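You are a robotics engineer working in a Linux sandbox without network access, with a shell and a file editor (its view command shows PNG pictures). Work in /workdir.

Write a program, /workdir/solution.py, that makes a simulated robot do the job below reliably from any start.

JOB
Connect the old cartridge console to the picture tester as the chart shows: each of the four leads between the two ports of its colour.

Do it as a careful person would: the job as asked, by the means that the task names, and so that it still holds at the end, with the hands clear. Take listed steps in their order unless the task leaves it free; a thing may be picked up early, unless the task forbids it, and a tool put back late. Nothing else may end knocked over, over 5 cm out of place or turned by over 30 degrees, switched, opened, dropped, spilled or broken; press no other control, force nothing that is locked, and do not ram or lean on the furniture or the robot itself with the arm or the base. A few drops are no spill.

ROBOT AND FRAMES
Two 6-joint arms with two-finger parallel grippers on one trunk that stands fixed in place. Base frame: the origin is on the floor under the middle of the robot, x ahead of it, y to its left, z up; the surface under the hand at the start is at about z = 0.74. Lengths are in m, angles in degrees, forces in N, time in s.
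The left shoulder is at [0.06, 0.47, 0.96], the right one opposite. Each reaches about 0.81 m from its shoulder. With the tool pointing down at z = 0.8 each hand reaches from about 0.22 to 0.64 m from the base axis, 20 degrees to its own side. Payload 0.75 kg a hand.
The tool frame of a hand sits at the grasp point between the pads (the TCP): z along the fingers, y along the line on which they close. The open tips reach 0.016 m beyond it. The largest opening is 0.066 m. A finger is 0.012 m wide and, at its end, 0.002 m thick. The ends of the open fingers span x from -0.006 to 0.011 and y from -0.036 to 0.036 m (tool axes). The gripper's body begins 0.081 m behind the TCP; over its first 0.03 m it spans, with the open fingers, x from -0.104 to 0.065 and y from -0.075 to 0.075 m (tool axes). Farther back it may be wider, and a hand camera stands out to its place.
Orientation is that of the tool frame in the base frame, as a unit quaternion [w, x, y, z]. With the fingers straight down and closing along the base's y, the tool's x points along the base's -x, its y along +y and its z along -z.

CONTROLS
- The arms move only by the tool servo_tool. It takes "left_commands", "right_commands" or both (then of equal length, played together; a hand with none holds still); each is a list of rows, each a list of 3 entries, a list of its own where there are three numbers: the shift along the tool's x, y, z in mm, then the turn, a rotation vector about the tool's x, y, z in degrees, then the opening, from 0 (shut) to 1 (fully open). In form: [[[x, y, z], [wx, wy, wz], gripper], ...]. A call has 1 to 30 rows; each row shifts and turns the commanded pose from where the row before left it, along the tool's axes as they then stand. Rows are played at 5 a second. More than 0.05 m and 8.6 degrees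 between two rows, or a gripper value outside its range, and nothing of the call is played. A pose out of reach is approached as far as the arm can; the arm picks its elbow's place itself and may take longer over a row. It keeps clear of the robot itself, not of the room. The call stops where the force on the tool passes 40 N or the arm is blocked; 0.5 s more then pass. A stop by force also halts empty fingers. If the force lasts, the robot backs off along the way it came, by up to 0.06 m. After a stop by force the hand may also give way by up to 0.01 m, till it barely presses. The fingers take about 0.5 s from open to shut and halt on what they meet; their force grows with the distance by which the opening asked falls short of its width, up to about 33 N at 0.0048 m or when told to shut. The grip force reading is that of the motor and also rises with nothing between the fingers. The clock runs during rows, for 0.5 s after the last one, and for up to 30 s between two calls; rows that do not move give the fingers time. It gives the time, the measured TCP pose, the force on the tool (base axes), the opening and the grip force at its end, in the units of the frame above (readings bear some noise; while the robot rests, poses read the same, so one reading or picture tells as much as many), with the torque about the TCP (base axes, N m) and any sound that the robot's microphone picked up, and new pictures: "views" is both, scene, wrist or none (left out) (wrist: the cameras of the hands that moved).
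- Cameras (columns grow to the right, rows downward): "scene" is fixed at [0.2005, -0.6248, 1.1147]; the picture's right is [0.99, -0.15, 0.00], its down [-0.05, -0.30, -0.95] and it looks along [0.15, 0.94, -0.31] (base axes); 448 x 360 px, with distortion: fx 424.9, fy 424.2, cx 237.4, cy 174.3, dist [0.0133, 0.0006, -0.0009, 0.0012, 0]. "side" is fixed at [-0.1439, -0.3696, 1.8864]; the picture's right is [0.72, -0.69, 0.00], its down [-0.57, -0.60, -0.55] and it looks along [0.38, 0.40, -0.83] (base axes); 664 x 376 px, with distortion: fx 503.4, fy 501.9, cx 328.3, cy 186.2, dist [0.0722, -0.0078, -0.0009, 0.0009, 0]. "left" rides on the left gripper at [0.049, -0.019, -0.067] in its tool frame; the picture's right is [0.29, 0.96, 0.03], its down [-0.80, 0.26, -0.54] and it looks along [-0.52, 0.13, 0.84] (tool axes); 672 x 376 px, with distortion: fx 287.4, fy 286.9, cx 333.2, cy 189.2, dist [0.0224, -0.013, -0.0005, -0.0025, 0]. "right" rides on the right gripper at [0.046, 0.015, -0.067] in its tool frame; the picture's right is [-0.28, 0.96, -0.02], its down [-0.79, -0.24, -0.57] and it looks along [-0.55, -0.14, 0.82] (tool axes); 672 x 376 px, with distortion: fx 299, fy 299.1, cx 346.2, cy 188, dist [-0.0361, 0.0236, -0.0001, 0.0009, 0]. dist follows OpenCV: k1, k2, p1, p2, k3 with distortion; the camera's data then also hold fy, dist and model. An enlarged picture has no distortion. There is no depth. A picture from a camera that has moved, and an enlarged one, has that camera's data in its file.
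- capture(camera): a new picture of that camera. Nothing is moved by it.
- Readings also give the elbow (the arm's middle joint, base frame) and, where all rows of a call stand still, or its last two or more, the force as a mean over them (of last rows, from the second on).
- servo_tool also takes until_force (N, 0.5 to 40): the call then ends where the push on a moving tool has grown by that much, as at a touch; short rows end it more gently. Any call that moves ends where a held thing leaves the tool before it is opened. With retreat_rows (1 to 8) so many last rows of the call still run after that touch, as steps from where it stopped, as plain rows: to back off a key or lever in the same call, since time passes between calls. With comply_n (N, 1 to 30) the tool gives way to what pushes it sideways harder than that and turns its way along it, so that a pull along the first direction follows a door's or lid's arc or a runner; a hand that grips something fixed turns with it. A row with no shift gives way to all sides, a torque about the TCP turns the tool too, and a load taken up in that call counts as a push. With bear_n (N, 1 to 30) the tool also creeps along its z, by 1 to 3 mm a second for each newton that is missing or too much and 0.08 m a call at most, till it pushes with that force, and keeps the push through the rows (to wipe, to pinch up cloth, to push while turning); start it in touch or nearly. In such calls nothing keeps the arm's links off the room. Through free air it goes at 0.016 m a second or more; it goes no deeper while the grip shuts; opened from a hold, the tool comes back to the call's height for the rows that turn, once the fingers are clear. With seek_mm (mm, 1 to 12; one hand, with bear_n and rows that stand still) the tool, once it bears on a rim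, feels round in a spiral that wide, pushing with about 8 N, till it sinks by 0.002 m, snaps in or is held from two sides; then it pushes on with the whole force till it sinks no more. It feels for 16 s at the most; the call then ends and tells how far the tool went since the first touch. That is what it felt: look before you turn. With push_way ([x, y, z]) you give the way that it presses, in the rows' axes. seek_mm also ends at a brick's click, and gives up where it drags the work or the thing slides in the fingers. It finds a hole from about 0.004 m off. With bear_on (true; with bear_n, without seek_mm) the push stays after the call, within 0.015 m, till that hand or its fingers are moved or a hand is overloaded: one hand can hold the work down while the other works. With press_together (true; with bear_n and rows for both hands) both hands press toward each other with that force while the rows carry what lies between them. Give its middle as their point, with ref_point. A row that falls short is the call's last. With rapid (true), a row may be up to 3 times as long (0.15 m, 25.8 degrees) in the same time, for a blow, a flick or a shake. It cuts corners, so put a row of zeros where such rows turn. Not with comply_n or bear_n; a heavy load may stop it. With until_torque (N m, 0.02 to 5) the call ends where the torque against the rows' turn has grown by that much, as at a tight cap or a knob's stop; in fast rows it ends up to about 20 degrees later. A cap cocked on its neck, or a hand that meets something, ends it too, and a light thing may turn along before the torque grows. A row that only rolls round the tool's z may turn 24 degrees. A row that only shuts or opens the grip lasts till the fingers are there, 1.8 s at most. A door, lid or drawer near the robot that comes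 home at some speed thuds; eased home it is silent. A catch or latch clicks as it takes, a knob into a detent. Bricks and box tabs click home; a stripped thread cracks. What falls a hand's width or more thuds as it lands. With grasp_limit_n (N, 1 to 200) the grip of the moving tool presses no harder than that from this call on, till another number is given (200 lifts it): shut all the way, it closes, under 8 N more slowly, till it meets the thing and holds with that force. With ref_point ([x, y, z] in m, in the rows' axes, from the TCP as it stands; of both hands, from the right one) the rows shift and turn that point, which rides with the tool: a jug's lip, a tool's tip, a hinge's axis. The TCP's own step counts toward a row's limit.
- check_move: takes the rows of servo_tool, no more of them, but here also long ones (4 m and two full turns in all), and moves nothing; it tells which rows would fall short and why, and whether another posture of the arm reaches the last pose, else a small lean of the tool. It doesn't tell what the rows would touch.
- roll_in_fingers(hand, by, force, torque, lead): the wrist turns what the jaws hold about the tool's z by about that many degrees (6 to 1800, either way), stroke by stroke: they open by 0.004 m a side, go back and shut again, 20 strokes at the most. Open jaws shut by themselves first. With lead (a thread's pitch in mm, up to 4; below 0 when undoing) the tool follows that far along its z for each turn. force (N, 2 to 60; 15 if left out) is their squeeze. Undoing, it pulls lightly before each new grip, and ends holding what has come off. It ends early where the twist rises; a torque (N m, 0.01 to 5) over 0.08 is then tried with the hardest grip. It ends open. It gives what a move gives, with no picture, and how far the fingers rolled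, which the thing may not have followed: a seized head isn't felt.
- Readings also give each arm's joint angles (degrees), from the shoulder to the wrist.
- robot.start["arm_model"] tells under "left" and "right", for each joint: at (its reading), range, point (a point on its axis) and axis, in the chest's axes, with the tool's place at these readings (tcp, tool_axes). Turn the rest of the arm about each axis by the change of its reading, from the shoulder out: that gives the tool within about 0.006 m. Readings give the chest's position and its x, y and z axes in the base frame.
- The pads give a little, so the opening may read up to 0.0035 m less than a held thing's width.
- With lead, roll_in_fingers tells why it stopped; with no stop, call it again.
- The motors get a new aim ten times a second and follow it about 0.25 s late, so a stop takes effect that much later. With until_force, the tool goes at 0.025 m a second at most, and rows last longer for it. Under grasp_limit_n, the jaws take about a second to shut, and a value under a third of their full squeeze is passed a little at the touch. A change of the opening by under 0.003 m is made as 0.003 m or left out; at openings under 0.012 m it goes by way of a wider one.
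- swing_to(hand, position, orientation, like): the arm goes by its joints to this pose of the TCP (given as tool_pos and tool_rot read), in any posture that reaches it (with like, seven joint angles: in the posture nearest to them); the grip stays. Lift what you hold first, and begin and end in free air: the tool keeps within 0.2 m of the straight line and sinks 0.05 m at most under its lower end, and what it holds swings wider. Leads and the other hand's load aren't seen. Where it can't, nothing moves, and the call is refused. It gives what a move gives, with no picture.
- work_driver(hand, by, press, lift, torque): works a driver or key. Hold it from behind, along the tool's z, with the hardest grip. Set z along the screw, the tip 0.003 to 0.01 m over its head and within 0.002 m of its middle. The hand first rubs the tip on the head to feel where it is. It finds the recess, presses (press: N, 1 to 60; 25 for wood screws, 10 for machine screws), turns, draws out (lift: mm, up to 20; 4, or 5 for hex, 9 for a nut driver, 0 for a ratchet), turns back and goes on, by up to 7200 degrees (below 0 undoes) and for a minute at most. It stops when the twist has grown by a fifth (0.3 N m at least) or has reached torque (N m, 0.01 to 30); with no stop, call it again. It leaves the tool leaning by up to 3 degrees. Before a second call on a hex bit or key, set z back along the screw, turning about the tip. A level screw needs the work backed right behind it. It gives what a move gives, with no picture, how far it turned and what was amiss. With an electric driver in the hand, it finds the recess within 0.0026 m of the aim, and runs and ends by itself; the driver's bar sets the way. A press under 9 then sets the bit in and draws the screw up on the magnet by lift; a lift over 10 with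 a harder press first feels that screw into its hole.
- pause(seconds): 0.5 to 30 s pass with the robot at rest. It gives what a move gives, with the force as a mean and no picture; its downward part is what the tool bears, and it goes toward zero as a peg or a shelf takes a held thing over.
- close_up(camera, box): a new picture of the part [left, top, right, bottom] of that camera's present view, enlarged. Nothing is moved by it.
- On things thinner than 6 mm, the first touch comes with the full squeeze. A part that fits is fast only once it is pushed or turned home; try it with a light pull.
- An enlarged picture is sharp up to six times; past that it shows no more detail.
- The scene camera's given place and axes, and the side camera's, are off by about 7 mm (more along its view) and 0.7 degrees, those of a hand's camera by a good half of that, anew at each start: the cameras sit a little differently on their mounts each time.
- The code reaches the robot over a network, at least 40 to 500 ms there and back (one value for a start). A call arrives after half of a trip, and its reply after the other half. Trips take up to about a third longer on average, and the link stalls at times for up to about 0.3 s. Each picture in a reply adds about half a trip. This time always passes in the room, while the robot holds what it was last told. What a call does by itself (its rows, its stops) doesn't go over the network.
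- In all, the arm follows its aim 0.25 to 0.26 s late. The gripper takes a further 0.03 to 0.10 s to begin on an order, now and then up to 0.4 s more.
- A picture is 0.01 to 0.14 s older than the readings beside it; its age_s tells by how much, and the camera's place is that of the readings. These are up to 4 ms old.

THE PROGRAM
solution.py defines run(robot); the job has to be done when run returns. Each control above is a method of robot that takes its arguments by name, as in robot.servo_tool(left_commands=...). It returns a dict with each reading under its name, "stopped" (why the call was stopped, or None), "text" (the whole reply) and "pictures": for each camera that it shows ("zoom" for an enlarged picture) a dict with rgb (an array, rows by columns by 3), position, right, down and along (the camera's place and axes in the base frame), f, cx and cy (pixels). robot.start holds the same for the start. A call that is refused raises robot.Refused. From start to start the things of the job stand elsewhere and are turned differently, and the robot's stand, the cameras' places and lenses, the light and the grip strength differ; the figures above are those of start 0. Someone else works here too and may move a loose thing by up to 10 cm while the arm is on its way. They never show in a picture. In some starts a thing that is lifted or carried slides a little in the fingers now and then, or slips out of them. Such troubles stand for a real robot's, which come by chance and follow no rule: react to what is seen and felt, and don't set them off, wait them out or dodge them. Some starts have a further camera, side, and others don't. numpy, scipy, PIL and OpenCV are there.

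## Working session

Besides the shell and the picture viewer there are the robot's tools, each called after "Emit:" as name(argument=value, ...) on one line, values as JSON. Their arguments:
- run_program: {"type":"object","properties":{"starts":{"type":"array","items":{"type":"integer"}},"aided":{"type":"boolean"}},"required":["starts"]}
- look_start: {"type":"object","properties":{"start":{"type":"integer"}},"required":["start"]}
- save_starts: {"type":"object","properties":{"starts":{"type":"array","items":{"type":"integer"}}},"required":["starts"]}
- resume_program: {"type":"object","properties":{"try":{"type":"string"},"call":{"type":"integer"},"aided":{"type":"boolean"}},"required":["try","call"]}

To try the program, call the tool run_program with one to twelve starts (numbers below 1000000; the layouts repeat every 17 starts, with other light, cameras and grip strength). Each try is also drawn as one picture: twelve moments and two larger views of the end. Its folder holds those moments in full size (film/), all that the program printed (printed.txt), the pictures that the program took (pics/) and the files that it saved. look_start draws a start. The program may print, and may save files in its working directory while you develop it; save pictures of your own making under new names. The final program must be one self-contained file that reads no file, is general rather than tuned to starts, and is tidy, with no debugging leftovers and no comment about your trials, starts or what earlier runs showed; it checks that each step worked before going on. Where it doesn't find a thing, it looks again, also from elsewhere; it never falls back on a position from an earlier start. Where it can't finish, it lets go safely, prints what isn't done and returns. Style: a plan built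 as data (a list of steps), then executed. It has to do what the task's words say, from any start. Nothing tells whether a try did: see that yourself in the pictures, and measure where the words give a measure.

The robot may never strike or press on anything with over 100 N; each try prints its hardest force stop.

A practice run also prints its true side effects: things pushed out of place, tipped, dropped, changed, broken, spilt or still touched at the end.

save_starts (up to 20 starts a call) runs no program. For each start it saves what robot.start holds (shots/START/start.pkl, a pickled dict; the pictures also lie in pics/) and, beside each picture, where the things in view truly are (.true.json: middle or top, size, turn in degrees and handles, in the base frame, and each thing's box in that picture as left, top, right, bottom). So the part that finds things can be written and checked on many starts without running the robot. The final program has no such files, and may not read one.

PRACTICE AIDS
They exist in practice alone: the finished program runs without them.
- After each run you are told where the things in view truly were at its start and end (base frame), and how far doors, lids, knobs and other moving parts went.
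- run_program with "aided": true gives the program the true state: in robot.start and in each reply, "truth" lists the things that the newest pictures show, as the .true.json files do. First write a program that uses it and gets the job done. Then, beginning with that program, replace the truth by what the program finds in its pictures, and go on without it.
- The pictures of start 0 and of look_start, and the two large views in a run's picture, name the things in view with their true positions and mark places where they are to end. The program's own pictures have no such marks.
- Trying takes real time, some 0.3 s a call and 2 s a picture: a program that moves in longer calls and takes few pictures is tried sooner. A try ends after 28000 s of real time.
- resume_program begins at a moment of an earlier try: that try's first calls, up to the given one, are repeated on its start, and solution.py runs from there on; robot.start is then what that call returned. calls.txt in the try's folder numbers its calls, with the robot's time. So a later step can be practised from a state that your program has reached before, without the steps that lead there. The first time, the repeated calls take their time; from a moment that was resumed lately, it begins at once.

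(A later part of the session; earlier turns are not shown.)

```bash
cd /workdir && ls && cat runs/065_start3409/out.txt | cut -c1-220 | head -230
```

```text
__pycache__
an1.py
an10.py
an11.py
an12.py
an13.py
an14.py
an15.py
an2.py
an3.py
an4.py
an5.py
an6.py
an7.py
an8.py
an8b.py
an9.py
dev
dump.py
ed.py
fin.sh
lib.py
mk.sh
mont.py
pick.py
pics
rep.py
runs
sheet.py
shots
show.py
solution.py
solution_v10.py
solution_v8.py
solution_v9.py
src
src_v1
src_v10
src_v2
src_v3
src_v4
src_v5
src_v6
src_v7
src_v8
src_v9
start0
t1.py
t10.py
t11.py
t12.py
t13.py
t14.py
t15.py
t16.py
t17.py
t18.py
t19.py
t2.py
t20.py
t21.py
t22.py
t23.py
t23b.py
t24.py
t25.py
t26.py
t27.py
t28.py
t29.py
t3.py
t30.py
t31.py
t32.py
t33.py
t34.py
t35.py
t36.py
t37.py
t38.py
t39.py
t4.py
t40.py
t41.py
t42.py
t43.py
t44.py
t45.py
t46.py
t47.py
t5.py
t6.py
t7.py
t8.py
t9.py
v
var.sh
== tester explore t=0
  #7 panel [384 -156 767][1.4 1.1 -4.2] [(215, 0.94), (215, 0.94), (215, 0.94), (215, 0.94), (30, 0.15)]
  #9 panel [384 -157 768][0.4 -0.9 -4.7] [(264, 1.0), (264, 1.0), (264, 1.0), (264, 1.0), (264, 1.0)]
== console explore t=14
  #17 panel [411 127 756][2.7 0.5 -7.8] [(192, 1.0), (192, 1.0), (192, 1.0), (54, 0.2), (73, 0.28)]
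  #19 panel [412 123 759][3.5 -0.6 -7.5] [(248, 1.0), (248, 1.0), (248, 1.0), (248, 1.0), (248, 1.0)]
== tester make_room t=34
  short 0.02499999999999996
  #27 panel [382 -159 767][-0.1 -0.3 -4.9] [(259, 0.98), (259, 0.98), (259, 0.98), (257, 0.97), (259, 0.98)]
  #35 shoved [-25.1 0.1 3.0] []
  #45 panel [410 -156 769][0.6 -0.5 -6.6] [(263, 1.0), (263, 1.0), (263, 1.0), (263, 1.0), (263, 1.0)]
  #47 panel [409 -158 768][0.3 -0.5 -6.7] [(264, 1.0), (264, 1.0), (264, 1.0), (264, 1.0), (264, 1.0)]
  short -9.009487563026401e-05
== tester count_plugs t=77
  #50 survey black [252 -335 747] -96 [(59, 0.86), (33, 0.67)]
  #50 survey red [194 -347 743] -97 [(65, 0.75), (32, 0.53)]
  #50 survey white [353 -387 748] -97 [(34, 0.87), (27, 0.67)]
  #50 survey yellow [285 -332 743] -95 [(65, 0.95), (33, 0.73)]
== console make_room t=84
  short 0.005517641014499773
== console count_plugs t=84
  #55 survey black [299 258 740] 81 [(60, 0.94), (33, 0.74)]
  #55 survey red [250 249 735] 80 [(65, 1.0), (35, 0.78)]
  #55 survey white [378 197 735] 83 [(59, 0.96), (35, 0.77)]
  #55 survey yellow [331 261 734] 82 [(65, 1.0), (34, 0.75)]
== tester red t=94
  #61 survey red None [(36, 0.66), (29, 0.53)]
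  #63 survey red [195 -347 743] -97 [(65, 0.79), (32, 0.57)]
  #67 lying red [187 -345 735] -96 [(62, 0.78)]
  #70 lying red [188 -345 738] -96 [(61, 0.72), (0, 0.54)]
     sink [7.3 0.3 7.3] [5 -0 7]
     sink [7.4 0.1 6.9] [9 -1 22]
  fingers 1 1
     sink [-2.6 1.4 -1.9] [-3 -2 8]
     sink [-3.1 1.5 -2.3] [1 -0 17]
  #84 down err[-1.2 1.7 4.6] F[2 -0 16] toolz[0 -36]  room11
  #85 shut 0.0099
   #86 EVENT servo_tool None stopped in row 3 (right hand): the held thing left the tool; the commanded pose is now the measured one
  #86 SETBACK stopped in row 3 (right hand): the held thing left the tool; the commanded pose is now the measured one
  #97 panel [410 -156 769][0.7 -0.6 -6.5] [(264, 1.0), (264, 1.0), (264, 1.0), (264, 1.0), (264, 1.0)]
  #99 panel [409 -158 768][0.4 -0.6 -6.6] [(264, 1.0), (264, 1.0), (264, 1.0), (264, 1.0), (264, 1.0)]
  inspect set()
== tester red t=145
  #103 survey red None []
  #105 survey red [191 -347 743] -99 [(65, 0.72)]
  #109 lying red [183 -345 736] -98 [(64, 0.68)]
  #112 lying red [185 -345 738] -98 [(63, 0.61)]
     sink [7.3 -0.7 8.3] [1 -0 2]
     sink [6.8 -0.5 7.0] [6 -3 15]
  fingers 1 1
     sink [1.4 0.9 0.1] [-1 -2 2]
     sink [-2.4 2.1 -1.8] [1 2 4]
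     sink [-3.3 2.0 -2.7] [2 5 20]
  #127 down err[-1.5 1.6 4.3] F[2 6 19] toolz[0 -36]  room9
  #128 shut 0.0099
   #129 EVENT servo_tool None stopped in row 3 (right hand): the held thing left the tool; the commanded pose is now the measured one
  #129 SETBACK stopped in row 3 (right hand): the held thing left the tool; the commanded pose is now the measured one
  #140 panel [410 -156 769][0.6 -0.7 -6.5] [(264, 1.0), (264, 1.0), (264, 1.0), (264, 1.0), (264, 1.0)]
  #142 panel [409 -158 768][0.4 -0.6 -6.6] [(264, 1.0), (264, 1.0), (264, 1.0), (264, 1.0), (264, 1.0)]
  inspect set()
== tester red t=191
  #146 survey red None []
  #148 survey red [189 -347 743] -99 [(65, 0.72)]
  #152 lying red [181 -346 736] -99 [(65, 0.69)]
  #155 lying red [182 -345 738] -99 [(63, 0.52)]
     sink [6.7 -1.0 8.4] [1 0 1]
     sink [6.3 -1.2 8.0] [1 -0 1]
     sink [5.9 -1.0 7.1] [2 0 3]
   #162 EVENT ('the arm woul', 'short by 0.004')
     sink [5.9 -1.0 7.1] [1 -1 3]
   #163 EVENT ('the arm woul', 'short by 0.005')
     sink [5.9 -1.0 7.1] [2 -1 4]
  fingers 1 1
     sink [-1.8 -0.1 -2.9] [2 -1 3]
     sink [-1.5 -0.3 -3.3] [8 -4 18]
  #167 down err[0.5 3.7 3.8] F[6 -4 19] toolz[0 -36]  room7
  #168 shut 0.0099
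   #169 EVENT ('the arm woul', 'short by 0.017')
  #169 SETBACK the right arm cannot get there
   #170 EVENT ('the arm woul', 'short by 0.02')
  #181 panel [410 -156 769][0.7 -0.4 -6.5] [(264, 1.0), (264, 1.0), (264, 1.0), (264, 1.0), (264, 1.0)]
  #183 panel [409 -158 768][0.4 -0.6 -6.6] [(264, 1.0), (264, 1.0), (264, 1.0), (264, 1.0), (264, 1.0)]
  inspect set()
== console white t=236
  #190 survey white [384 202 730] 84 [(61, 0.96), (28, 0.78)]
  #194 lying white [387 203 734] 82 [(65, 0.94)]
  #197 lying white [387 204 735] 82 [(63, 0.91)]
     sink [-3.7 -0.9 12.1] [-2 2 1]
     sink [-4.0 0.1 9.8] [-1 -1 2]
     sink [-2.6 0.0 5.3] [-2 2 2]
     sink [-1.7 0.1 5.2] [-6 5 12]
  fingers 0 0
     sink [1.4 -2.5 2.3] [-3 3 2]
     sink [1.5 -0.7 -0.4] [1 -1 2]
     sink [1.1 0.1 -1.8] [-6 6 9]
     sink [1.2 0.0 -1.9] [-9 7 19]
  #213 down err[0.3 0.9 3.3] F[-6 5 16] toolz[0 -22]  room19
  #214 shut 0.0102
  #215 lay [363 84 735] 60 0.001
     sink [0.1 -0.3 9.9] [-1 2 2]
     sink [-0.1 -0.4 7.2] [-2 3 2]
     sink [0.6 -0.4 4.4] [-1 2 2]
     sink [0.5 0.2 2.5] [-1 1 2]
     sink [0.9 -0.4 2.3] [-4 6 9]
  #232 survey white [363 83 732] 54 [(61, 0.97), (46, 0.76)]
  #235 lying white [366 84 733] 55 [(65, 0.99), (27, 0.59)]
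  #239 lying white [367 84 734] 55 [(65, 0.98)]
     sink [-0.0 -0.2 9.7] [0 -1 1]
     sink [-0.6 1.0 6.5] [-2 6 2]
     sink [0.5 -1.6 4.7] [-1 4 2]
     sink [0.2 -0.5 1.7] [0 -1 2]
     sink [-0.5 -0.2 -0.7] [-0 -0 2]
     sink [-0.2 -0.2 -1.2] [-2 0 6]
     sink [-0.0 -0.3 -1.3] [-4 1 10]
  fingers 0 0
  #250 down err[-0.5 0.1 -1.3] F[-4 7 5] toolz[35 -0]  room23
  #251 shut 0.0102
  #257 panel [415 119 764][4.7 0.3 -8.6] [(75, 0.85), (30, 0.15), (26, 0.15), (49, 0.33), (77, 0.91)]
  #258 held [16.3 -0.1 24.0] tilt 39.2 yaw -0.7 65 1.0 tip[-34.0 9.7 61.7] ang[1.6 -3.8] F[1 -1 1] f1095
  #258 roll 0
  #262 port d[-1.5 0.7 1.0] 109 0.83 tip[-19.7 0.2 32.5] ang[-1.2 -1.7] F[0 -2 1]
  #266 port d[0.1 -0.3 -0.3] 97 0.82 tip[-11.2 -0.0 14.3] ang[0.3 -1.3] F[1 -2 1]
  #267 held [16.1 -0.3 24.2] tilt 39.0 yaw -0.6 65 1.0 tip[-11.7 0.2 15.1] ang[0.2 -1.2] F[1 -2 1] f1156
  #272 port d[-0.2 -0.6 0.1] 99 0.81 tip[-3.4 1.6 -0.9] ang[0.4 -0.5] F[2 -3 -3]
  #273 steer tip[-0.6 -0.0 1.2] ang[0.2 -0.3] F[-2 1 1]
  #274 steer tip[0.4 -1.0 1.0] ang[-0.0 -0.2] F[-2 2 1]
  #275 steer tip[1.1 -1.7 -0.9] ang[-0.1 -0.2] F[-4 2 2]
  #276 steer tip[1.1 -1.3 -1.0] ang[-0.2 0.1] F[2 -4 -1]
  #277 steer tip[1.2 -0.3 -1.4] ang[-0.3 -0.1] F[1 -4 -2]
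  #278 steer tip[1.2 0.7 -1.3] ang[0.2 0.0] F[-2 -1 -1]
  #279 steer tip[2.1 1.2 -1.8] ang[0.2 -0.3] F[-4 1 -0]
  #280 steer tip[2.0 1.1 -1.9] ang[0.2 -0.5] F[-1 1 -3]
  #281 held [16.1 -0.1 23.9] tilt 37.9 yaw -0.8 65 1.0 tip[1.4 0.9 -0.5] ang[0.3 0.7] F[-1 1 -3] f1156
  #282 port d[0.2 0.5 -0.1] 108 0.89 tip[1.7 0.4 -1.5] ang[0.4 0.7] F[-1 1 -3]
  #283 push 0 tip[3.6 0.2 -0.5] ang[0.2 0.7] F[-5 1 -7] []
  #284 held [16.1 -0.1 24.1] tilt 39.7 yaw -0.4 65 1.0 tip[3.3 0.3 0.1] ang[-0.2 -1.1] F[-5 1 -7] f1146
  #285 port d[-0.4 0.3 0.5] 104 0.87 tip[4.2 -0.2 -1.3] ang[-0.1 -1.2] F[-5 1 -7]
   #286 EVENT servo_tool snap None
  #286 push 1 tip[7.5 0.6 -0.3] ang[-0.5 -0.9] F[-4 -2 -0] []
  #286 seated tip[7.5 0.6 -0.3] ang[-0.5 -0.9] F[-4 -2 -0] []
== console yellow t=351
  #294 survey yellow [331 263 734] 82 [(65, 0.99), (29, 0.75)]
  #297 lying yellow [334 266 732] 82 [(63, 0.95), (4, 0.53)]
  #299 lying yellow [335 266 734] 82 [(65, 0.93)]
     sink [1.0 -0.8 10.8] [-1 1 2]
     sink [0.4 0.7 7.4] [-2 0 1]
     sink [0.4 0.4 4.6] [-2 2 3]
     sink [1.0 -0.5 1.4] [-1 3 1]
     sink [1.1 -1.5 0.5] [2 -1 8]
  fingers 0 0
  #308 down err[-1.5 -1.3 0.5] F[1 -2 6] toolz[35 -0]  room22
  #309 shut 0.0099
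  #315 panel [416 116 749][-1.0 1.9 -10.3] [(127, 0.88), (138, 0.95), (129, 0.8), (69, 0.26), (121, 0.83)]
  #316 held [17.8 0.3 24.3] tilt 30.9 yaw 0.2 65 1.0 tip[-34.0 2.4 84.7] ang[2.4 5.7] F[-1 -1 0] f1095
  #316 roll 0
  #319 port d[-4.7 1.3 11.7] 46 0.73 tip[-14.9 -2.9 22.0] ang[1.1 1.0] F[2 -2 -2]
  #321 port d[1.3 -0.2 -2.9] 64 0.64 tip[-11.7 -0.0 16.6] ang[-0.6 0.3] F[-2 1 1]
  #322 held [17.9 0.3 24.5] tilt 30.9 yaw 0.2 65 1.0 tip[-11.5 -0.0 16.3] ang[-0.5 0.3] F[-2 1 1] f1179
  #325 port d[-1.4 -0.2 2.7] 58 0.69 tip[-1.9 0.2 -3.7] ang[-0.3 -0.9] F[-3 2 1]
  #326 steer tip[-1.5 1.2 -3.3] ang[0.1 -0.7] F[1 -0 -2]
  #327 steer tip[-1.3 0.4 -2.1] ang[-0.1 -0.5] F[1 -0 -2]
  #328 steer tip[-1.1 -0.3 -1.7] ang[-0.3 -0.6] F[-1 1 -3]
  #329 steer tip[-1.1 -0.3 -1.4] ang[-0.1 -0.5] F[-2 -0 -3]
  #330 steer tip[-0.9 -0.6 -1.1] ang[0.5 -0.3] F[-5 0 -1]
  #331 steer tip[-0.9 -1.0 -0.7] ang[-0.3 -0.1] F[-5 1 -3]
  #332 steer tip[-0.9 -1.0 -0.7] ang[-0.3 -0.2] F[-1 -3 -4]
  #333 steer tip[-0.8 -1.2 -0.7] ang[0.0 -0.2] F[-5 1 1]
  #334 held [18.3 -0.2 23.3] tilt 28.9 yaw -0.0 65 1.0 tip[-1.0 -0.6 0.8] ang[0.3 1.9] F[-5 1 1] f1190
  #335 port d[0.0 0.4 0.3] 68 0.72 tip[-1.1 -1.0 0.5] ang[-0.1 1.7] F[-5 1 1]
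  #336 steer tip[-1.2 -0.7 0.5] ang[-0.6 1.8] F[-4 -1 0]
  #337 steer tip[-1.1 -0.5 0.6] ang[-0.1 1.5] F[-3 1 0]
  #338 steer tip[-1.0 -0.5 0.6] ang[0.0 1.5] F[-3 -1 0]
  #339 steer tip[-1.0 -0.2 0.1] ang[-0.1 0.8] F[-4 1 3]
  #340 steer tip[-1.0 -0.2 0.1] ang[-0.1 0.8] F[-5 1 4]
  #341 steer tip[-0.8 -0.2 0.0] ang[0.4 0.6] F[-8 3 6]
  #342 held [18.3 0.2 23.4] tilt 28.8 yaw 0.1 65 1.0 tip[-0.7 -0.6 -0.1] ang[0.3 0.7] F[-8 3 6] f1190
  #343 port d[0.1 -0.1 0.6] 75 0.79 tip[-0.8 -0.5 -0.7] ang[0.1 0.7] F[-8 3 6]
  #344 held [18.3 0.2 23.4] tilt 28.8 yaw 0.1 65 1.0 tip[-0.8 -0.5 -0.8] ang[0.2 0.7] F[-8 3 6] f1190
  #345 port d[-0.3 0.2 1.0] 88 0.92 tip[-0.5 -0.8 -1.9] ang[-0.0 0.5] F[-8 3 6]
  #346 steer tip[-0.8 0.3 -1.8] ang[-0.3 0.6] F[-4 1 -0]
  #347 steer tip[-1.0 0.8 -1.1] ang[-0.1 0.7] F[-4 -0 0]
  #348 steer tip[-0.9 0.9 -1.0] ang[-0.3 0.6] F[-2 1 -0]
  #349 steer tip[-0.9 0.9 -0.9] ang[0.1 0.5] F[-4 2 1]
  #350 steer tip[-0.8 0.7 -1.3] ang[0.2 0.3] F[-7 4 2]
  #351 steer tip[-0.9 0.8 -1.1] ang[0.2 0.3] F[-1 -1 -1]
  #352 steer tip[-0.6 0.7 -1.0] ang[0.6 0.1] F[-5 2 -2]
  #353 steer tip[-0.6 0.0 -0.7] ang[0.2 0.3] F[-4 1 -1]
  #354 held [18.4 0.1 23.2] tilt 28.9 yaw 0.1 65 1.0 tip[-0.6 0.1 -0.7] ang[0.1 0.3] F[-4 1 -1] f1190
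  #355 port d[-0.4 0.2 0.9] 91 0.91 tip[-0.2 -0.0 -1.6] ang[-0.1 0.0] F[-4 1 -1]
  #356 push 0 tip[1.4 -0.2 -0.1] ang[-0.5 -0.2] F[-6 0 0] []
  #357 held [18.5 0.3 22.9] tilt 28.1 yaw -0.1 65 1.0 tip[1.4 -0.4 0.3] ang[-0.2 0.6] F[-6 0 0] f1190
  #358 port d[-0.3 -0.1 0.1] 108 0.97 tip[1.6 -0.3 0.2] ang[-0.2 0.6] F[-6 0 0]
  #359 push 1 tip[3.3 -0.0 1.7] ang[-0.9 0.7] F[-6 -0 -3] []
  #360 held [17.7 -0.0 24.1] tilt 30.6 yaw -0.0 65 1.0 tip[3.3 0.3 -0.2] ang[-1.0 -1.8] F[-6 -0 -3] f1179
  #361 port d[-0.1 0.5 -0.1] 93 0.98 tip[3.3 -0.2 -0.0] ang[-1.0 -1.9] F[-6 -0 -3]
   #362 EVENT servo_tool snap None
  #362 push 2 tip[6.5 0.4 -0.1] ang[-1.8 -2.0] F[-2 -3 -7] []
  #362 seated tip[6.5 0.4 -0.1] ang[-1.8 -2.0] F[-2 -3 -7] []
== console black t=437
  #370 survey black [299 258 738] 81 [(59, 0.94), (30, 0.76)]
  #373 lying black [302 261 736] 82 [(61, 0.92), (16, 0.56)]
  #376 lying black [303 261 736] 82 [(62, 0.85)]
     sink [0.2 1.3 10.8] [-2 2 1]
     sink [0.7 0.3 8.2] [-1 3 0]
     sink [0.5 -1.4 6.3] [0 -0 0]
     sink [-0.3 0.5 2.7] [0 0 1]
     sink [-0.5 0.5 -1.3] [-0 2 2]
     sink [0.0 0.0 -1.7] [-2 3 8]
  fingers 0 0
  #386 down err[0.0 -0.0 -1.7] F[-1 -0 5] toolz[35 -0]  room29
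  #387 shut 0.0099
  #393 panel [408 122 760][2.4 0.8 -8.7] [(31, 0.16), (0, 0.0), (27, 0.1), (0, 0.0), (142, 0.86)]
  #394 held [15.4 -0.1 24.7] tilt 35.3 yaw -0.3 63 0.97 tip[-27.2 -14.9 67.9] ang[0.6 0.3] F[0 -0 1] f1095
  #394 roll 15
  #397 port d[0.2 -1.4 0.2] 52 0.87 tip[-19.8 -7.9 32.7] ang[-0.1 -0.8] F[-1 1 1]
  #400 port d[0.3 -0.4 -0.0] 50 0.89 tip[-10.0 -3.8 12.8] ang[0.1 -0.5] F[1 -1 1]
  #401 held [16.3 -0.1 24.6] tilt 35.1 yaw -0.2 65 1.0 tip[-9.1 -3.9 13.0] ang[0.0 -0.3] F[1 -1 1] f1114
  #403 port d[0.2 -0.7 -0.0] 35 1.0 tip[-5.1 0.8 -0.9] ang[0.0 -1.1] F[-2 2 1]
  #404 steer tip[-0.7 -1.0 -1.0] ang[0.3 -0.9] F[-1 1 1]
  #405 steer tip[0.2 0.1 -2.2] ang[0.2 -0.8] F[-1 -1 1]
  #406 steer tip[1.0 0.3 -0.8] ang[0.1 -0.3] F[1 -3 -2]
  #407 steer tip[1.3 0.2 -0.6] ang[0.7 -0.2] F[-2 1 0]
  #408 steer tip[1.4 -0.1 -0.4] ang[0.7 -0.0] F[-9 4 2]
  #409 held [16.0 0.0 24.5] tilt 35.3 yaw -0.2 62 0.95 tip[1.3 -0.1 -1.0] ang[0.7 -0.3] F[-9 4 2] f1146
  #410 port d[-0.2 0.1 0.2] 50 1.0 tip[1.5 -0.3 -0.9] ang[0.7 -0.3] F[-9 4 2]
  #411 push 0 tip[4.6 1.1 -2.9] ang[0.2 -0.3] F[-7 6 2] []
  #412 held [16.9 0.5 22.8] tilt 30.6 yaw -0.5 64 0.98 tip[4.5 0.1 -0.8] ang[-0.7 4.3] F[-7 6 2] f1135
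  #413 port d[0.2 0.1 -0.2] 54 1.0 tip[4.1 -0.1 -0.3] ang[-0.8 4.3] F[-7 6 2]
  #414 push 1 tip[5.2 -0.3 0.0] ang[-1.5 4.4] F[-3 1 1] []
  #415 held [17.2 -0.0 23.2] tilt 31.0 yaw -0.3 63 0.97 tip[5.9 0.3 -0.5] ang[-1.6 4.0] F[-3 1 1] f1125
```

```bash
cd /workdir && wc -l src/*.py && cat src/e_job.py
```

```text
  212 src/a_head.py
  204 src/b_vision.py
  173 src/c_find.py
  208 src/d_hand.py
   46 src/dv.py
  497 src/e_job.py
   50 src/f_run.py
   80 src/spy.py
 1470 total
# ---------------------------------------------------------------- the job

def way_down(goal):
    """The poses by which a hand comes down on a lying plug and keeps it in view."""
    stages = (0.05, 0.015), (0.02, 0.01), (0, -0.01)
    return [(goal @ Pose((0.3 * X - Z) * back)).moved(Z * up) for back, up in stages]


class Station:
    """One device, the hand that serves it, and what is known of its four plugs."""

    def __init__(self, robot, device):
        self.device = device
        self.hand = Hand(robot, HAND_FOR[device])
        self.other = None
        self.panel = None
        self.lying = {}          # colour: where the plug was last seen on the table
        self.plugged = set()     # the colours whose plugs stick in their ports
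        self.seated = set()      # those of them that are home
        self.misses = {colour: [] for colour in CHANNEL}      # the grips that have failed on a plug as it lies
        self.carried = None      # the colour of the plug last taken
        self.held = None         # the held plug in the tool frame

    def port(self, colour):
        return self.panel @ Pose(Y * PORTS[self.device][colour] * MM)

    def lying_height(self):
        return self.panel.p[2] - PORT_HEIGHT + RADIUS

    # ------------------------------------------------------------ looking

    def see_panel(self, guess, reach):
        picture = self.hand.look()
        if self.held:
            picture.hide((self.hand.pose @ self.held).at(plug_hull(0.04)))
        panel = find_panel(picture, self.device, self.plugged, guess, reach)
        note('panel', self, picture, panel)  #DEV
        self.panel = panel or self.panel
        return panel

    def seek_panel(self):
        hand = self.hand
        middle = self.panel or Pose((0.44, 0.16 * hand.outward, SURFACE + PORT_HEIGHT))
        for ahead, aside in ((0, 0), (0.03, 0.12), (0.03, -0.12), (0.1, 0), (-0.06, 0)):
            guess = middle.moved((ahead, aside * hand.outward, 0))
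            hand.watch(guess.p, 0.28, guess.heading(), 60)
            if not hand.mount.any() and not self.held:
                hand.calibrate()
            if hand.mount.any() and self.see_panel(guess, 0.17):
                hand.watch(self.panel.at(X * -0.025), 0.18, self.panel.heading(), 50)
                if self.see_panel(self.panel, 0.04):
                    return
        raise Setback(f"the {self.device} is not to be seen")

    def look_at_table(self):
        """A picture in which the devices and the plugs in them are disregarded."""
        picture = self.hand.look()
        for station in (self, self.other):
            picture.hide(station.panel.level().at(list(product((0.012, 0.25), (-0.095, 0.095), (-0.03, 0.045)))))
            for colour in station.plugged:
                picture.hide(station.port(colour).at(list(product((-0.04, 0), (-0.012, 0.012), (0,)))))
        return picture

    def survey(self, colours):
        """Look for plugs from above, from more places if need be. Gives the last picture."""
        hand, missing = self.hand, set(colours)
        places = [(*self.lying[colour].p[:2], 0.27) for colour in colours if colour in self.lying]
        places += [(max(self.panel.p[0] + ahead, PLATE_EDGE + 0.06), self.panel.p[1] + aside * hand.outward, 0.32)
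                   for ahead, aside in SURVEY]
        for *place, distance in places:
            centre = np.r_[place, self.lying_height()]
            hand.watch(centre, distance, 90 * hand.outward, 25)
            picture = self.look_at_table()
            for colour in sorted(missing):
                plug = find_plug(picture, colour, Pose(centre), 0.16)
                note('survey', self, picture, plug, colour)  #DEV
                if plug:
                    self.lying[colour] = plug.level()
                    missing.remove(colour)
            if not missing:
                return picture
        raise Setback(f"no {' or '.join(sorted(missing))} plug is to be seen")

    def see_lying(self, colour, reach):
        """Measure a plug on the table from close by, peering round the fingers if need be.
        Gives its pose and the picture."""
        hand = self.hand
        spots = [hand.aim.moved((Z + side * hand.aim.R[:, 1]) * reach / 2) for side in (1, -1)]
        room = min(self.clearance(hand.aim), 0.012)
        for spot in [None] + [spot for spot in spots if self.clearance(spot) > room]:
            if spot:
                hand.glide(spot)
            picture = hand.look()
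            for rise in (0, reach / 2, -reach / 2):
                plug = find_plug(picture, colour, self.lying[colour].moved(Z * rise), reach, swerve=40, least=1.05)
                note('lying', self, picture, plug, colour)  #DEV
                if plug:
                    self.lying[colour] = plug.level()
                    return self.lying[colour], picture
        raise Setback("the plug is not where it was")

    def see_held(self, colour):
        """Measure how the plug sits in the fingers."""
        hand = self.hand
        guess = hand.pose @ self.held
        picture = hand.look(guess.at(list(product((-0.016, 0.014), (-0.016, 0.016), (0,)))))
        plug = find_held(picture, colour, guess)
        note('held', self, picture, DBG['best'], colour)  #DEV
        if plug:
            self.held = hand.pose.inverse() @ plug
        return plug

    def see_port(self, colour):
        """Measure the panel again from close by."""
        hand = self.hand
        picture = hand.look(self.port(colour).at(list(product((-0.015, 0.01), (-0.075, 0.075), (0,)))))
        picture.hide((hand.pose @ self.held).at(plug_hull(0.04)))
        panel = find_port(picture, self.device, self.plugged, colour, self.panel)
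        note('port', self, picture, DBG['best'], colour)  #DEV
        self.panel = panel or self.panel
        return panel

    # ------------------------------------------------------------ taking a plug

    def room(self, points):
        """The distance of points from the device and the plugs in it."""
        plugs = [PLUG_BOX + Y * PORTS[self.device][colour] * MM for colour in self.plugged]
        return distance(self.panel.level().local(points), np.vstack([BOXES[self.device], *plugs]))

    def clearance(self, pose):
        points = pose.at(HAND_POINTS)
        body = points[HAND_POINTS[:, 2] < -0.04]
        return min(distance(body, ROBOT_PLATE) + 0.004, self.room(points), self.other.room(points))

    def working_grip(self, plug, margin):
        """A grip on a lying plug in which it can go straight to its port, if there is room for one."""
        for room, roll in product((max(margin, 0.018), margin), (0, 8, -8, 14, -14)):
            grip = grip_pose(TILT, roll)
            if self.clearance(plug @ grip) > room and self.hand.reaches(*way_down(plug @ grip), bends=[1]):
                return grip
        return None

    def any_grip(self, plug, misses):
        """The grip with the most room round it, and unlike those that have failed."""
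        options = []
        for tilt, roll, flip in product((0, 15, -15, 30, -30), np.linspace(-36, 36, 11), (0, 180)):
            grip = grip_pose(tilt, roll, flip)
            room = min(self.clearance(plug @ grip), 0.02) / MM
            failures = sum(np.linalg.norm(grip.way_to(miss)[3:]) < 0.2 for miss in misses)
            options.append((room - 0.3 * abs(roll) - 0.1 * abs(tilt) - flip / 60 - 6 * failures, grip))
        for _, grip in sorted(options, key=lambda option: -option[0]):
            if self.clearance(plug @ grip) > -0.015 and self.hand.reaches(*way_down(plug @ grip)):
                return grip
        raise Setback("there is no room to grip the plug")

    def straddle(self, colour, grip, picture):
        """Set the fingers on the table on both sides of a plug, with no other lead between them."""
        hand, plug = self.hand, self.lying[colour]
        goal = plug @ grip
        up = np.cross(plug.R[:, 0], goal.R[:, 1])
        up, slant = up * np.sign(up[2]), abs(goal.R[2, 1])
        hand.grip(PLUG_OPENING)
        goal = hand.touch_down(goal, up, sight=goal.at(FINGERTIP) - picture.camera.p)
        right, left = leads_beside(picture, colour, plug)
        say('  fingers', right, left)  #DEV
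        if right or left or slant > 0.16:
            # Close in above any lead alongside, push the plug away from it, and sink again along the plug's sides.
            rise = (7.5 - 12 * slant) * MM
            hand.settle(goal.moved(up * rise), within=1.2 * MM)
            aside = goal.moved(plug.R[:, 1] * (right - left) * 4 * MM)
            for wider in (0, 0.05, 0.1):
                hand.grip(SNUG_OPENING + wider)
                if hand.touch_down(aside, up, rise).p[2] < goal.p[2] + 2.8 * MM:
                    break
                hand.glide(hand.relaxed())
        # Ease off the table, the less so the more the lower finger of a slanting hand will rise as it shuts.
        ease = max(0, np.interp(hand.force[2], (10, 22), (0.4, 0.7)) - 1.2 * slant)
        hand.glide(hand.aim.moved(hand.give(FINGERTIP, hand.force * ease)))
        note('down', self, plug @ grip, grip, colour)  #DEV

    def take(self, colour, grip):
        """Lift a plug off the table."""
        hand, plug = self.hand, self.lying[colour]
        self.misses[colour].append(grip)
        if plug.p[0] < PLATE_EDGE + 0.07 or self.room(plug.at([X * -0.02])) < 0.035:
            hand.grip(PLUG_OPENING)
        hand.travel(*way_down(plug @ grip))
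        plug, _ = self.see_lying(colour, 0.04)
        hand.settle(way_down(plug @ grip)[1], within=4 * MM)
        plug, picture = self.see_lying(colour, 0.015)
        self.straddle(colour, grip, picture)
        hand.grip(0)
        note('shut', self)  #DEV
        if not hand.holds_plug():
            raise Setback("the fingers did not close on the plug alone")
        self.misses[colour].clear()
        self.carried, self.held = colour, grip.inverse()
        hand.glide(hand.pose.moved(Z * 0.05 - plug.R[:, 0] * 0.01))

    def better_place(self, colour, grip, picture, margin):
        """A bare part of the table where a plug can be laid in this grip and taken up in a working grip."""
        hand, other, plug = self.hand, self.other, self.lying[colour]
        far_end = other.port(colour) if colour in other.plugged else other.lying.get(colour, other.panel)
        slack = max(0.55, np.linalg.norm(plug.p - far_end.p) - 0.01)

        def cost(option):
            place, clutter = option
            way = plug.way_to(place)
            drag = max(0, np.linalg.norm(place.p - far_end.p) - slack)
            return 2 * clutter + np.linalg.norm(way[:3]) + 0.15 * abs(way[5]) + 2 * drag

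        for place, _ in sorted(bare_places(picture, colour, plug.p), key=cost):
            # The stiff lead takes the plug part of the way back.
            sprung = place.moved(*np.split(np.clip(place.way_to(plug) / 2, -SPRING, SPRING), 2))
            if (self.clearance(place @ grip) > 0.015
                    and all(self.working_grip(pose, margin) for pose in (place, sprung))
                    and hand.reaches(*way_down(place @ grip), bends=[hand.bend()])):
                note('lay', self, picture, place, colour, _)  #DEV
                return place
        raise Setback("there is no bare place for the plug")

    def put_down(self, place):
        goal = place @ self.held.inverse()
        self.hand.travel(*way_down(goal)[1:])
        self.hand.touch_down(goal)
        self.let_go()

    def let_go(self):
        hand = self.hand
        hand.glide(hand.relaxed())
        hand.grip(max(hand.opening, PLUG_OPENING))
        self.held = None
        hand.glide(hand.relaxed() @ Pose(Z * -0.02))
        hand.glide(raised(hand.aim))
        hand.grip(1.0)

    def withdraw(self):
        if self.hand.opening < 1:
            self.let_go()
        self.hand.park()

    def fetch(self, colour):
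        """Get the plug into a working grip, moving it to a better place first if need be."""
        for needed, wanted in ((0.018, 0.022), (0.012, 0.03), (0.006, 0.04)):
            picture = self.survey([colour])
            grip = self.working_grip(self.lying[colour], needed)
            if grip and len(self.misses[colour]) < 2:
                return self.take(colour, grip)
            grip = self.any_grip(self.lying[colour], self.misses[colour])
            self.take(colour, grip)
            self.lying[colour] = self.better_place(colour, grip, picture, wanted)
            self.put_down(self.lying[colour])
        raise Setback("the plug does not stay where it can be gripped")

    # ------------------------------------------------------------ plugging it in

    def way_in(self, colour, roll):
        """The poses by which the hand brings a plug to its port."""
        port, grip = self.port(colour).level() @ Pose(R=turn(X, roll)), Pose(X * -BARREL[colour]) @ grip_pose(TILT)
        return [port @ Pose(np.multiply(place, MM)) @ grip for place in (FAR, NEAR, (18, 0, 0))]

    def best_roll(self, colour):
        """The roll about the plug that suits the arm and leaves it room to twist."""
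        def margin(roll):
            way = self.way_in(colour, roll)
            twist = [self.way_in(colour, roll + more)[-1] for more in (-TWIST, 0, TWIST)]
            leeways = [self.hand.chain.leeway(poses, [1]) for poses in ([raised(way[0]), *way], twist)]
            return np.minimum(leeways, (20, 8)).sum() - abs(roll) / 4
        return max((0, 15, -15, 25, -25, 35, -35), key=margin)

    def tip(self, colour):
        return self.held @ Pose(X * BARREL[colour])

    def offset(self, colour):
        """The plug's tip as seen from the mouth of its port."""
        return self.port(colour).local((self.hand.pose @ self.tip(colour)).p)

    def line_up(self, colour, offset, roll):
        """The pose of the plug's tip at an offset in mm from its port."""
        return self.port(colour) @ Pose(np.multiply(offset, MM), turn(X, roll))

    def present(self, colour, roll):
        """Bring the hand above a port, and see that the device is as expected."""
        self.hand.travel(*self.way_in(colour, roll))
        if not self.see_panel(self.panel, 0.12):
            self.seek_panel()
            self.hand.travel(*self.way_in(colour, roll))
            self.see_panel(self.panel, 0.03)

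    def approach(self, colour, place, roll):
        """Bring the tip to a place on its way to the port, and look at the port from there or from higher up."""
        for rise in (0, 20):
            goal = self.line_up(colour, turn(X, roll) @ (place + Z * rise), roll)
            self.hand.settle(goal, self.tip(colour), MM * np.array([2, 4, 4]))
            if self.see_port(colour) or self.see_panel(self.panel, 0.03):
                return
        raise Setback("the port is not where it was")

    def steer(self, colour, spot, roll):
        """Move the tip forward till it presses lightly, and over the panel toward a spot, in mm from the port."""
        hand, tip = self.hand, self.tip(colour)
        for _ in range(8):
            depth, *across = self.offset(colour) / MM
            push, near = -hand.force @ self.panel.R[:, 0], np.linalg.norm(across - spot) < 0.8
            if depth > 2.5 or near and push > 6 and depth > -1.5:
                break
            ahead = max(np.clip(((8 if near else 4) - push) / 3, -1, 1.5), -1.5 - depth)
            hand.nudge(tip.p, (hand.pose @ tip).way_to(self.line_up(colour, (depth + ahead, *spot), roll)))
            note('steer', self, colour)  #DEV

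    def enter(self, colour, spot, roll):
        """Get the tip into the port, or onto the spot where its mouth is taken to be."""
        self.hand.settle(self.line_up(colour, (-4, *spot), roll), self.tip(colour), MM * np.array([3, 1.2, 1.2]))
        self.see_port(colour)
        for least in (-0.3, -0.7, -1.1, -1.5):
            self.steer(colour, spot, roll)
            self.see_held(colour)
            if not self.see_port(colour):
                raise Setback("the port is out of sight")
            depth, *across = self.offset(colour) / MM
            if depth > 0.9 or depth > least and np.linalg.norm(across - spot) < 1:
                return True
            if self.held.R[2, 0] < np.sin(np.radians(TILT / 2)):
                raise Setback("the plug has turned in the fingers")
        return False

    def has_crept(self, first):
        """Tells whether the fingers are about to slide off a plug that they first held so."""
        ahead, _, above = self.held.local(FINGERTIP)
        return ahead > -8 * MM or above > max(first.local(FINGERTIP)[2], 0) + 3 * MM

    def regrip(self, colour, depth, roll):
        """Take a fresh hold of a plug that sticks so deep in its port."""
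        hand, grip = self.hand, grip_pose(TILT).moved(Z * -2 * MM)
        hand.glide(hand.relaxed())
        hand.grip(PLUG_OPENING)
        hand.settle(self.line_up(colour, (depth - BARREL[colour] / MM, 0, 0), roll) @ grip, within=1.2 * MM)
        hand.grip(0)
        note('regrip', self, hand.width)  #DEV
        self.held = grip.inverse()
        if not (hand.holds_plug() and self.see_held(colour)):
            raise Setback("the plug has slipped out of the fingers")
        self.see_port(colour)

    def swing(self, colour):
        """How to rock the plug: gently with the wrist at the mouth, then about its own axis if the arm can."""
        hand, depth = self.hand, self.offset(colour)[0]
        twist = self.held.R[:, 0] * TWIST
        way = [hand.aim @ Pose(R=turn(twist, part)) for part in (-1, -0.5, 0, 0.5, 1)]
        if depth > 3 * MM and hand.chain.leeway(way, [hand.bend()]) > 4:
            return twist
        return Z * ROLL * (1 if depth > 2 * MM else 0.6)

    def stroke(self, colour, more, sense):
        """Push so many newtons harder and rock the plug."""
        hand = self.hand
        axis, pads = self.panel.R[:, 0], hand.pose.R[:, 1]
        pivot = self.tip(colour).at(X * -self.offset(colour)[0] / 2)
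        shift = hand.give(pivot, axis * more)
        shift /= max(1, np.linalg.norm(shift) / (8 * MM))
        # The plug pivots about the line of the pads, so a shift of the hand straightens it that way.
        askew = np.cross((hand.pose @ self.held).R[:, 0], axis)
        shift += np.cross(axis, pads) * np.clip(askew @ pads, -0.12, 0.12) * 13 * MM
        with suppress(Setback):
            hand.rock(pivot, shift, (askew - pads * (askew @ pads)) / 2, self.swing(colour) * sense)

    def push_home(self, colour, spot, roll):
        """Work the plug in, as a plain push would shove the device. Tells whether it is home."""
        hand, before, first = self.hand, self.port(colour), self.held
        wanted, pushes, depths = PUSH, [], [self.offset(colour)[0] / MM]
        for count in range(STROKES):
            pushes.append(-hand.force @ self.panel.R[:, 0])
            slid, before = before.local(self.port(colour).p)[0] > 1.2 * MM, self.port(colour)
            wanted = np.mean(pushes[-2:]) - 1 if slid else wanted + 0.4
            self.stroke(colour, np.clip((wanted - np.mean(pushes[-2:])) / 2, 0, 2 if count else 4), (-1) ** count)
            note('push %d' % count, self, colour, tdev(SPY[0], self.device))  #DEV
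            if hand.sounds.rfind("snap") > hand.sounds.rfind("pop"):
                return True
            self.see_held(colour)
            self.see_port(colour)
            if hand.holds_plug():
                depths.append(self.offset(colour)[0] / MM)
            if depths[-1] > 3.5 and (not hand.holds_plug() or self.has_crept(first)):
                self.regrip(colour, depths[-1], roll)
                first, pushes = self.held, []
            elif not hand.holds_plug():
                raise Setback("the plug has slipped out of the fingers")
            if min(depths[-4:]) > BARREL[colour] / MM - 0.7 and count > 3:
                return True
            depth, *across = self.offset(colour) / MM
            if depth < 2 and count > 5 or np.linalg.norm(across - spot) > np.clip(1 + depth, 1.7, 4):
                break
        return False

    def sticks(self, colour):
        depth, *across = self.offset(colour) / MM
        return depth > 3 and np.linalg.norm(across) < 4

    def back_off(self, colour):
        if np.linalg.norm(self.offset(colour)) < 0.02:
            self.hand.glide(self.hand.relaxed().moved(self.panel.R[:, 0] * -0.012), 4 * MM)

    def plug_in(self, colour, roll):
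        self.present(colour, roll)
        seen = self.see_held(colour)
        note('roll', self, roll)  #DEV
        self.approach(colour, MIDWAY, roll)
        for spot in np.array(MOUTH_SPOTS):
            self.approach(colour, NEAR, roll)
            if not (self.see_held(colour) or seen) or not self.hand.holds_plug():
                raise Setback("the plug does not sit right in the fingers")
            if self.enter(colour, spot, roll) and self.push_home(colour, spot, roll):
                return
            if self.sticks(colour):
                break
            self.back_off(colour)
        raise Setback("the plug does not snap in")

    def press_in(self, colour, roll):
        """Seat a plug that was left part of the way in."""
        self.hand.grip(PLUG_OPENING)
        self.present(colour, roll)
        self.carried, self.held = colour, grip_pose(TILT).inverse()
        self.approach(colour, MIDWAY, roll)
        self.approach(colour, NEAR, roll)
        self.plugged.remove(colour)
        self.regrip(colour, 5, roll)
        if not self.push_home(colour, np.zeros(2), roll):
            raise Setback("the plug does not snap in")

    def connect(self, colour):
        if colour in self.seated:
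            return
        self.other.hand.park()
        self.hand.sounds, roll = "", self.best_roll(colour)
        if colour in self.plugged:
            self.press_in(colour, roll)
        else:
            self.fetch(colour)
            self.plug_in(colour, roll)
        note('seated', self, colour, tdev(SPY[0], self.device))  #DEV
        self.plugged.add(colour)
        self.seated.add(colour)
        self.let_go()

    # ------------------------------------------------------------ the other steps of the plan

    def explore(self):
        self.other.hand.park()
        self.seek_panel()

    def make_room(self):
        """Slide the device back a little if a hand with a plug would not fit between it and the robot."""
        hand, finger = self.hand, Pose(R=facing(0, TILT)) @ Pose(MM * np.array([-6, 0, -16]))
        rear = min(self.way_in(colour, 0)[1].at(HAND_POINTS)[:, 0].min() for colour in CHANNEL)
        place = self.panel.at(X * min(PLATE_EDGE + 0.014 - rear, SHOVE))
        for _ in range(2):
            short = min(self.panel.local(place)[0], SHOVE)
            say('  short', short)  #DEV
            if short < 0.006:
                return
            self.other.hand.park()
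            hand.travel(self.panel.level() @ Pose((-0.035, 0, 0.055)) @ finger)
            self.see_panel(self.panel, 0.03)
            hand.grip(0)
            start, goal = (self.panel.level() @ Pose((ahead, 0, -0.008)) @ finger for ahead in (-0.012, short))
            hand.settle(start)
            hand.glide(hand.aim.moved(goal.p - start.p), 3 * MM)
            hand.settle(goal, within=3 * MM, tries=2)
            note('shoved', self, ff(hand.force), tdev(SPY[0], self.device))  #DEV
            hand.settle(start, within=5 * MM)
            self.let_go()
            self.seek_panel()

    def count_plugs(self):
        self.other.hand.park()
        self.survey(set(CHANNEL) - self.plugged)

    def inspect(self):
        """See which of the ports that were worked on have their plugs in."""
        self.explore()
        picture = self.hand.look()
        for colour in self.plugged | {self.carried} - {None}:
            verdict = looks_plugged(picture, self.device, self.panel, colour)
            if verdict is not None:
                self.plugged = self.plugged | {colour} if verdict else self.plugged - {colour}
        self.seated &= self.plugged
        say('  inspect', self.plugged)  #DEV

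    def recover(self):
        """Put a held plug back unless it sticks in its port, get the hand clear and look at the device."""
        steps = [(self.withdraw,), (self.inspect,)]
        if self.held and self.hand.holds_plug() and not self.sticks(self.carried):
            steps[:0] = [(self.back_off, self.carried), (self.put_down, self.lying[self.carried])]
        for action, *arguments in steps:
            with suppress(Setback, self.hand.robot.Refused):
                action(*arguments)
```

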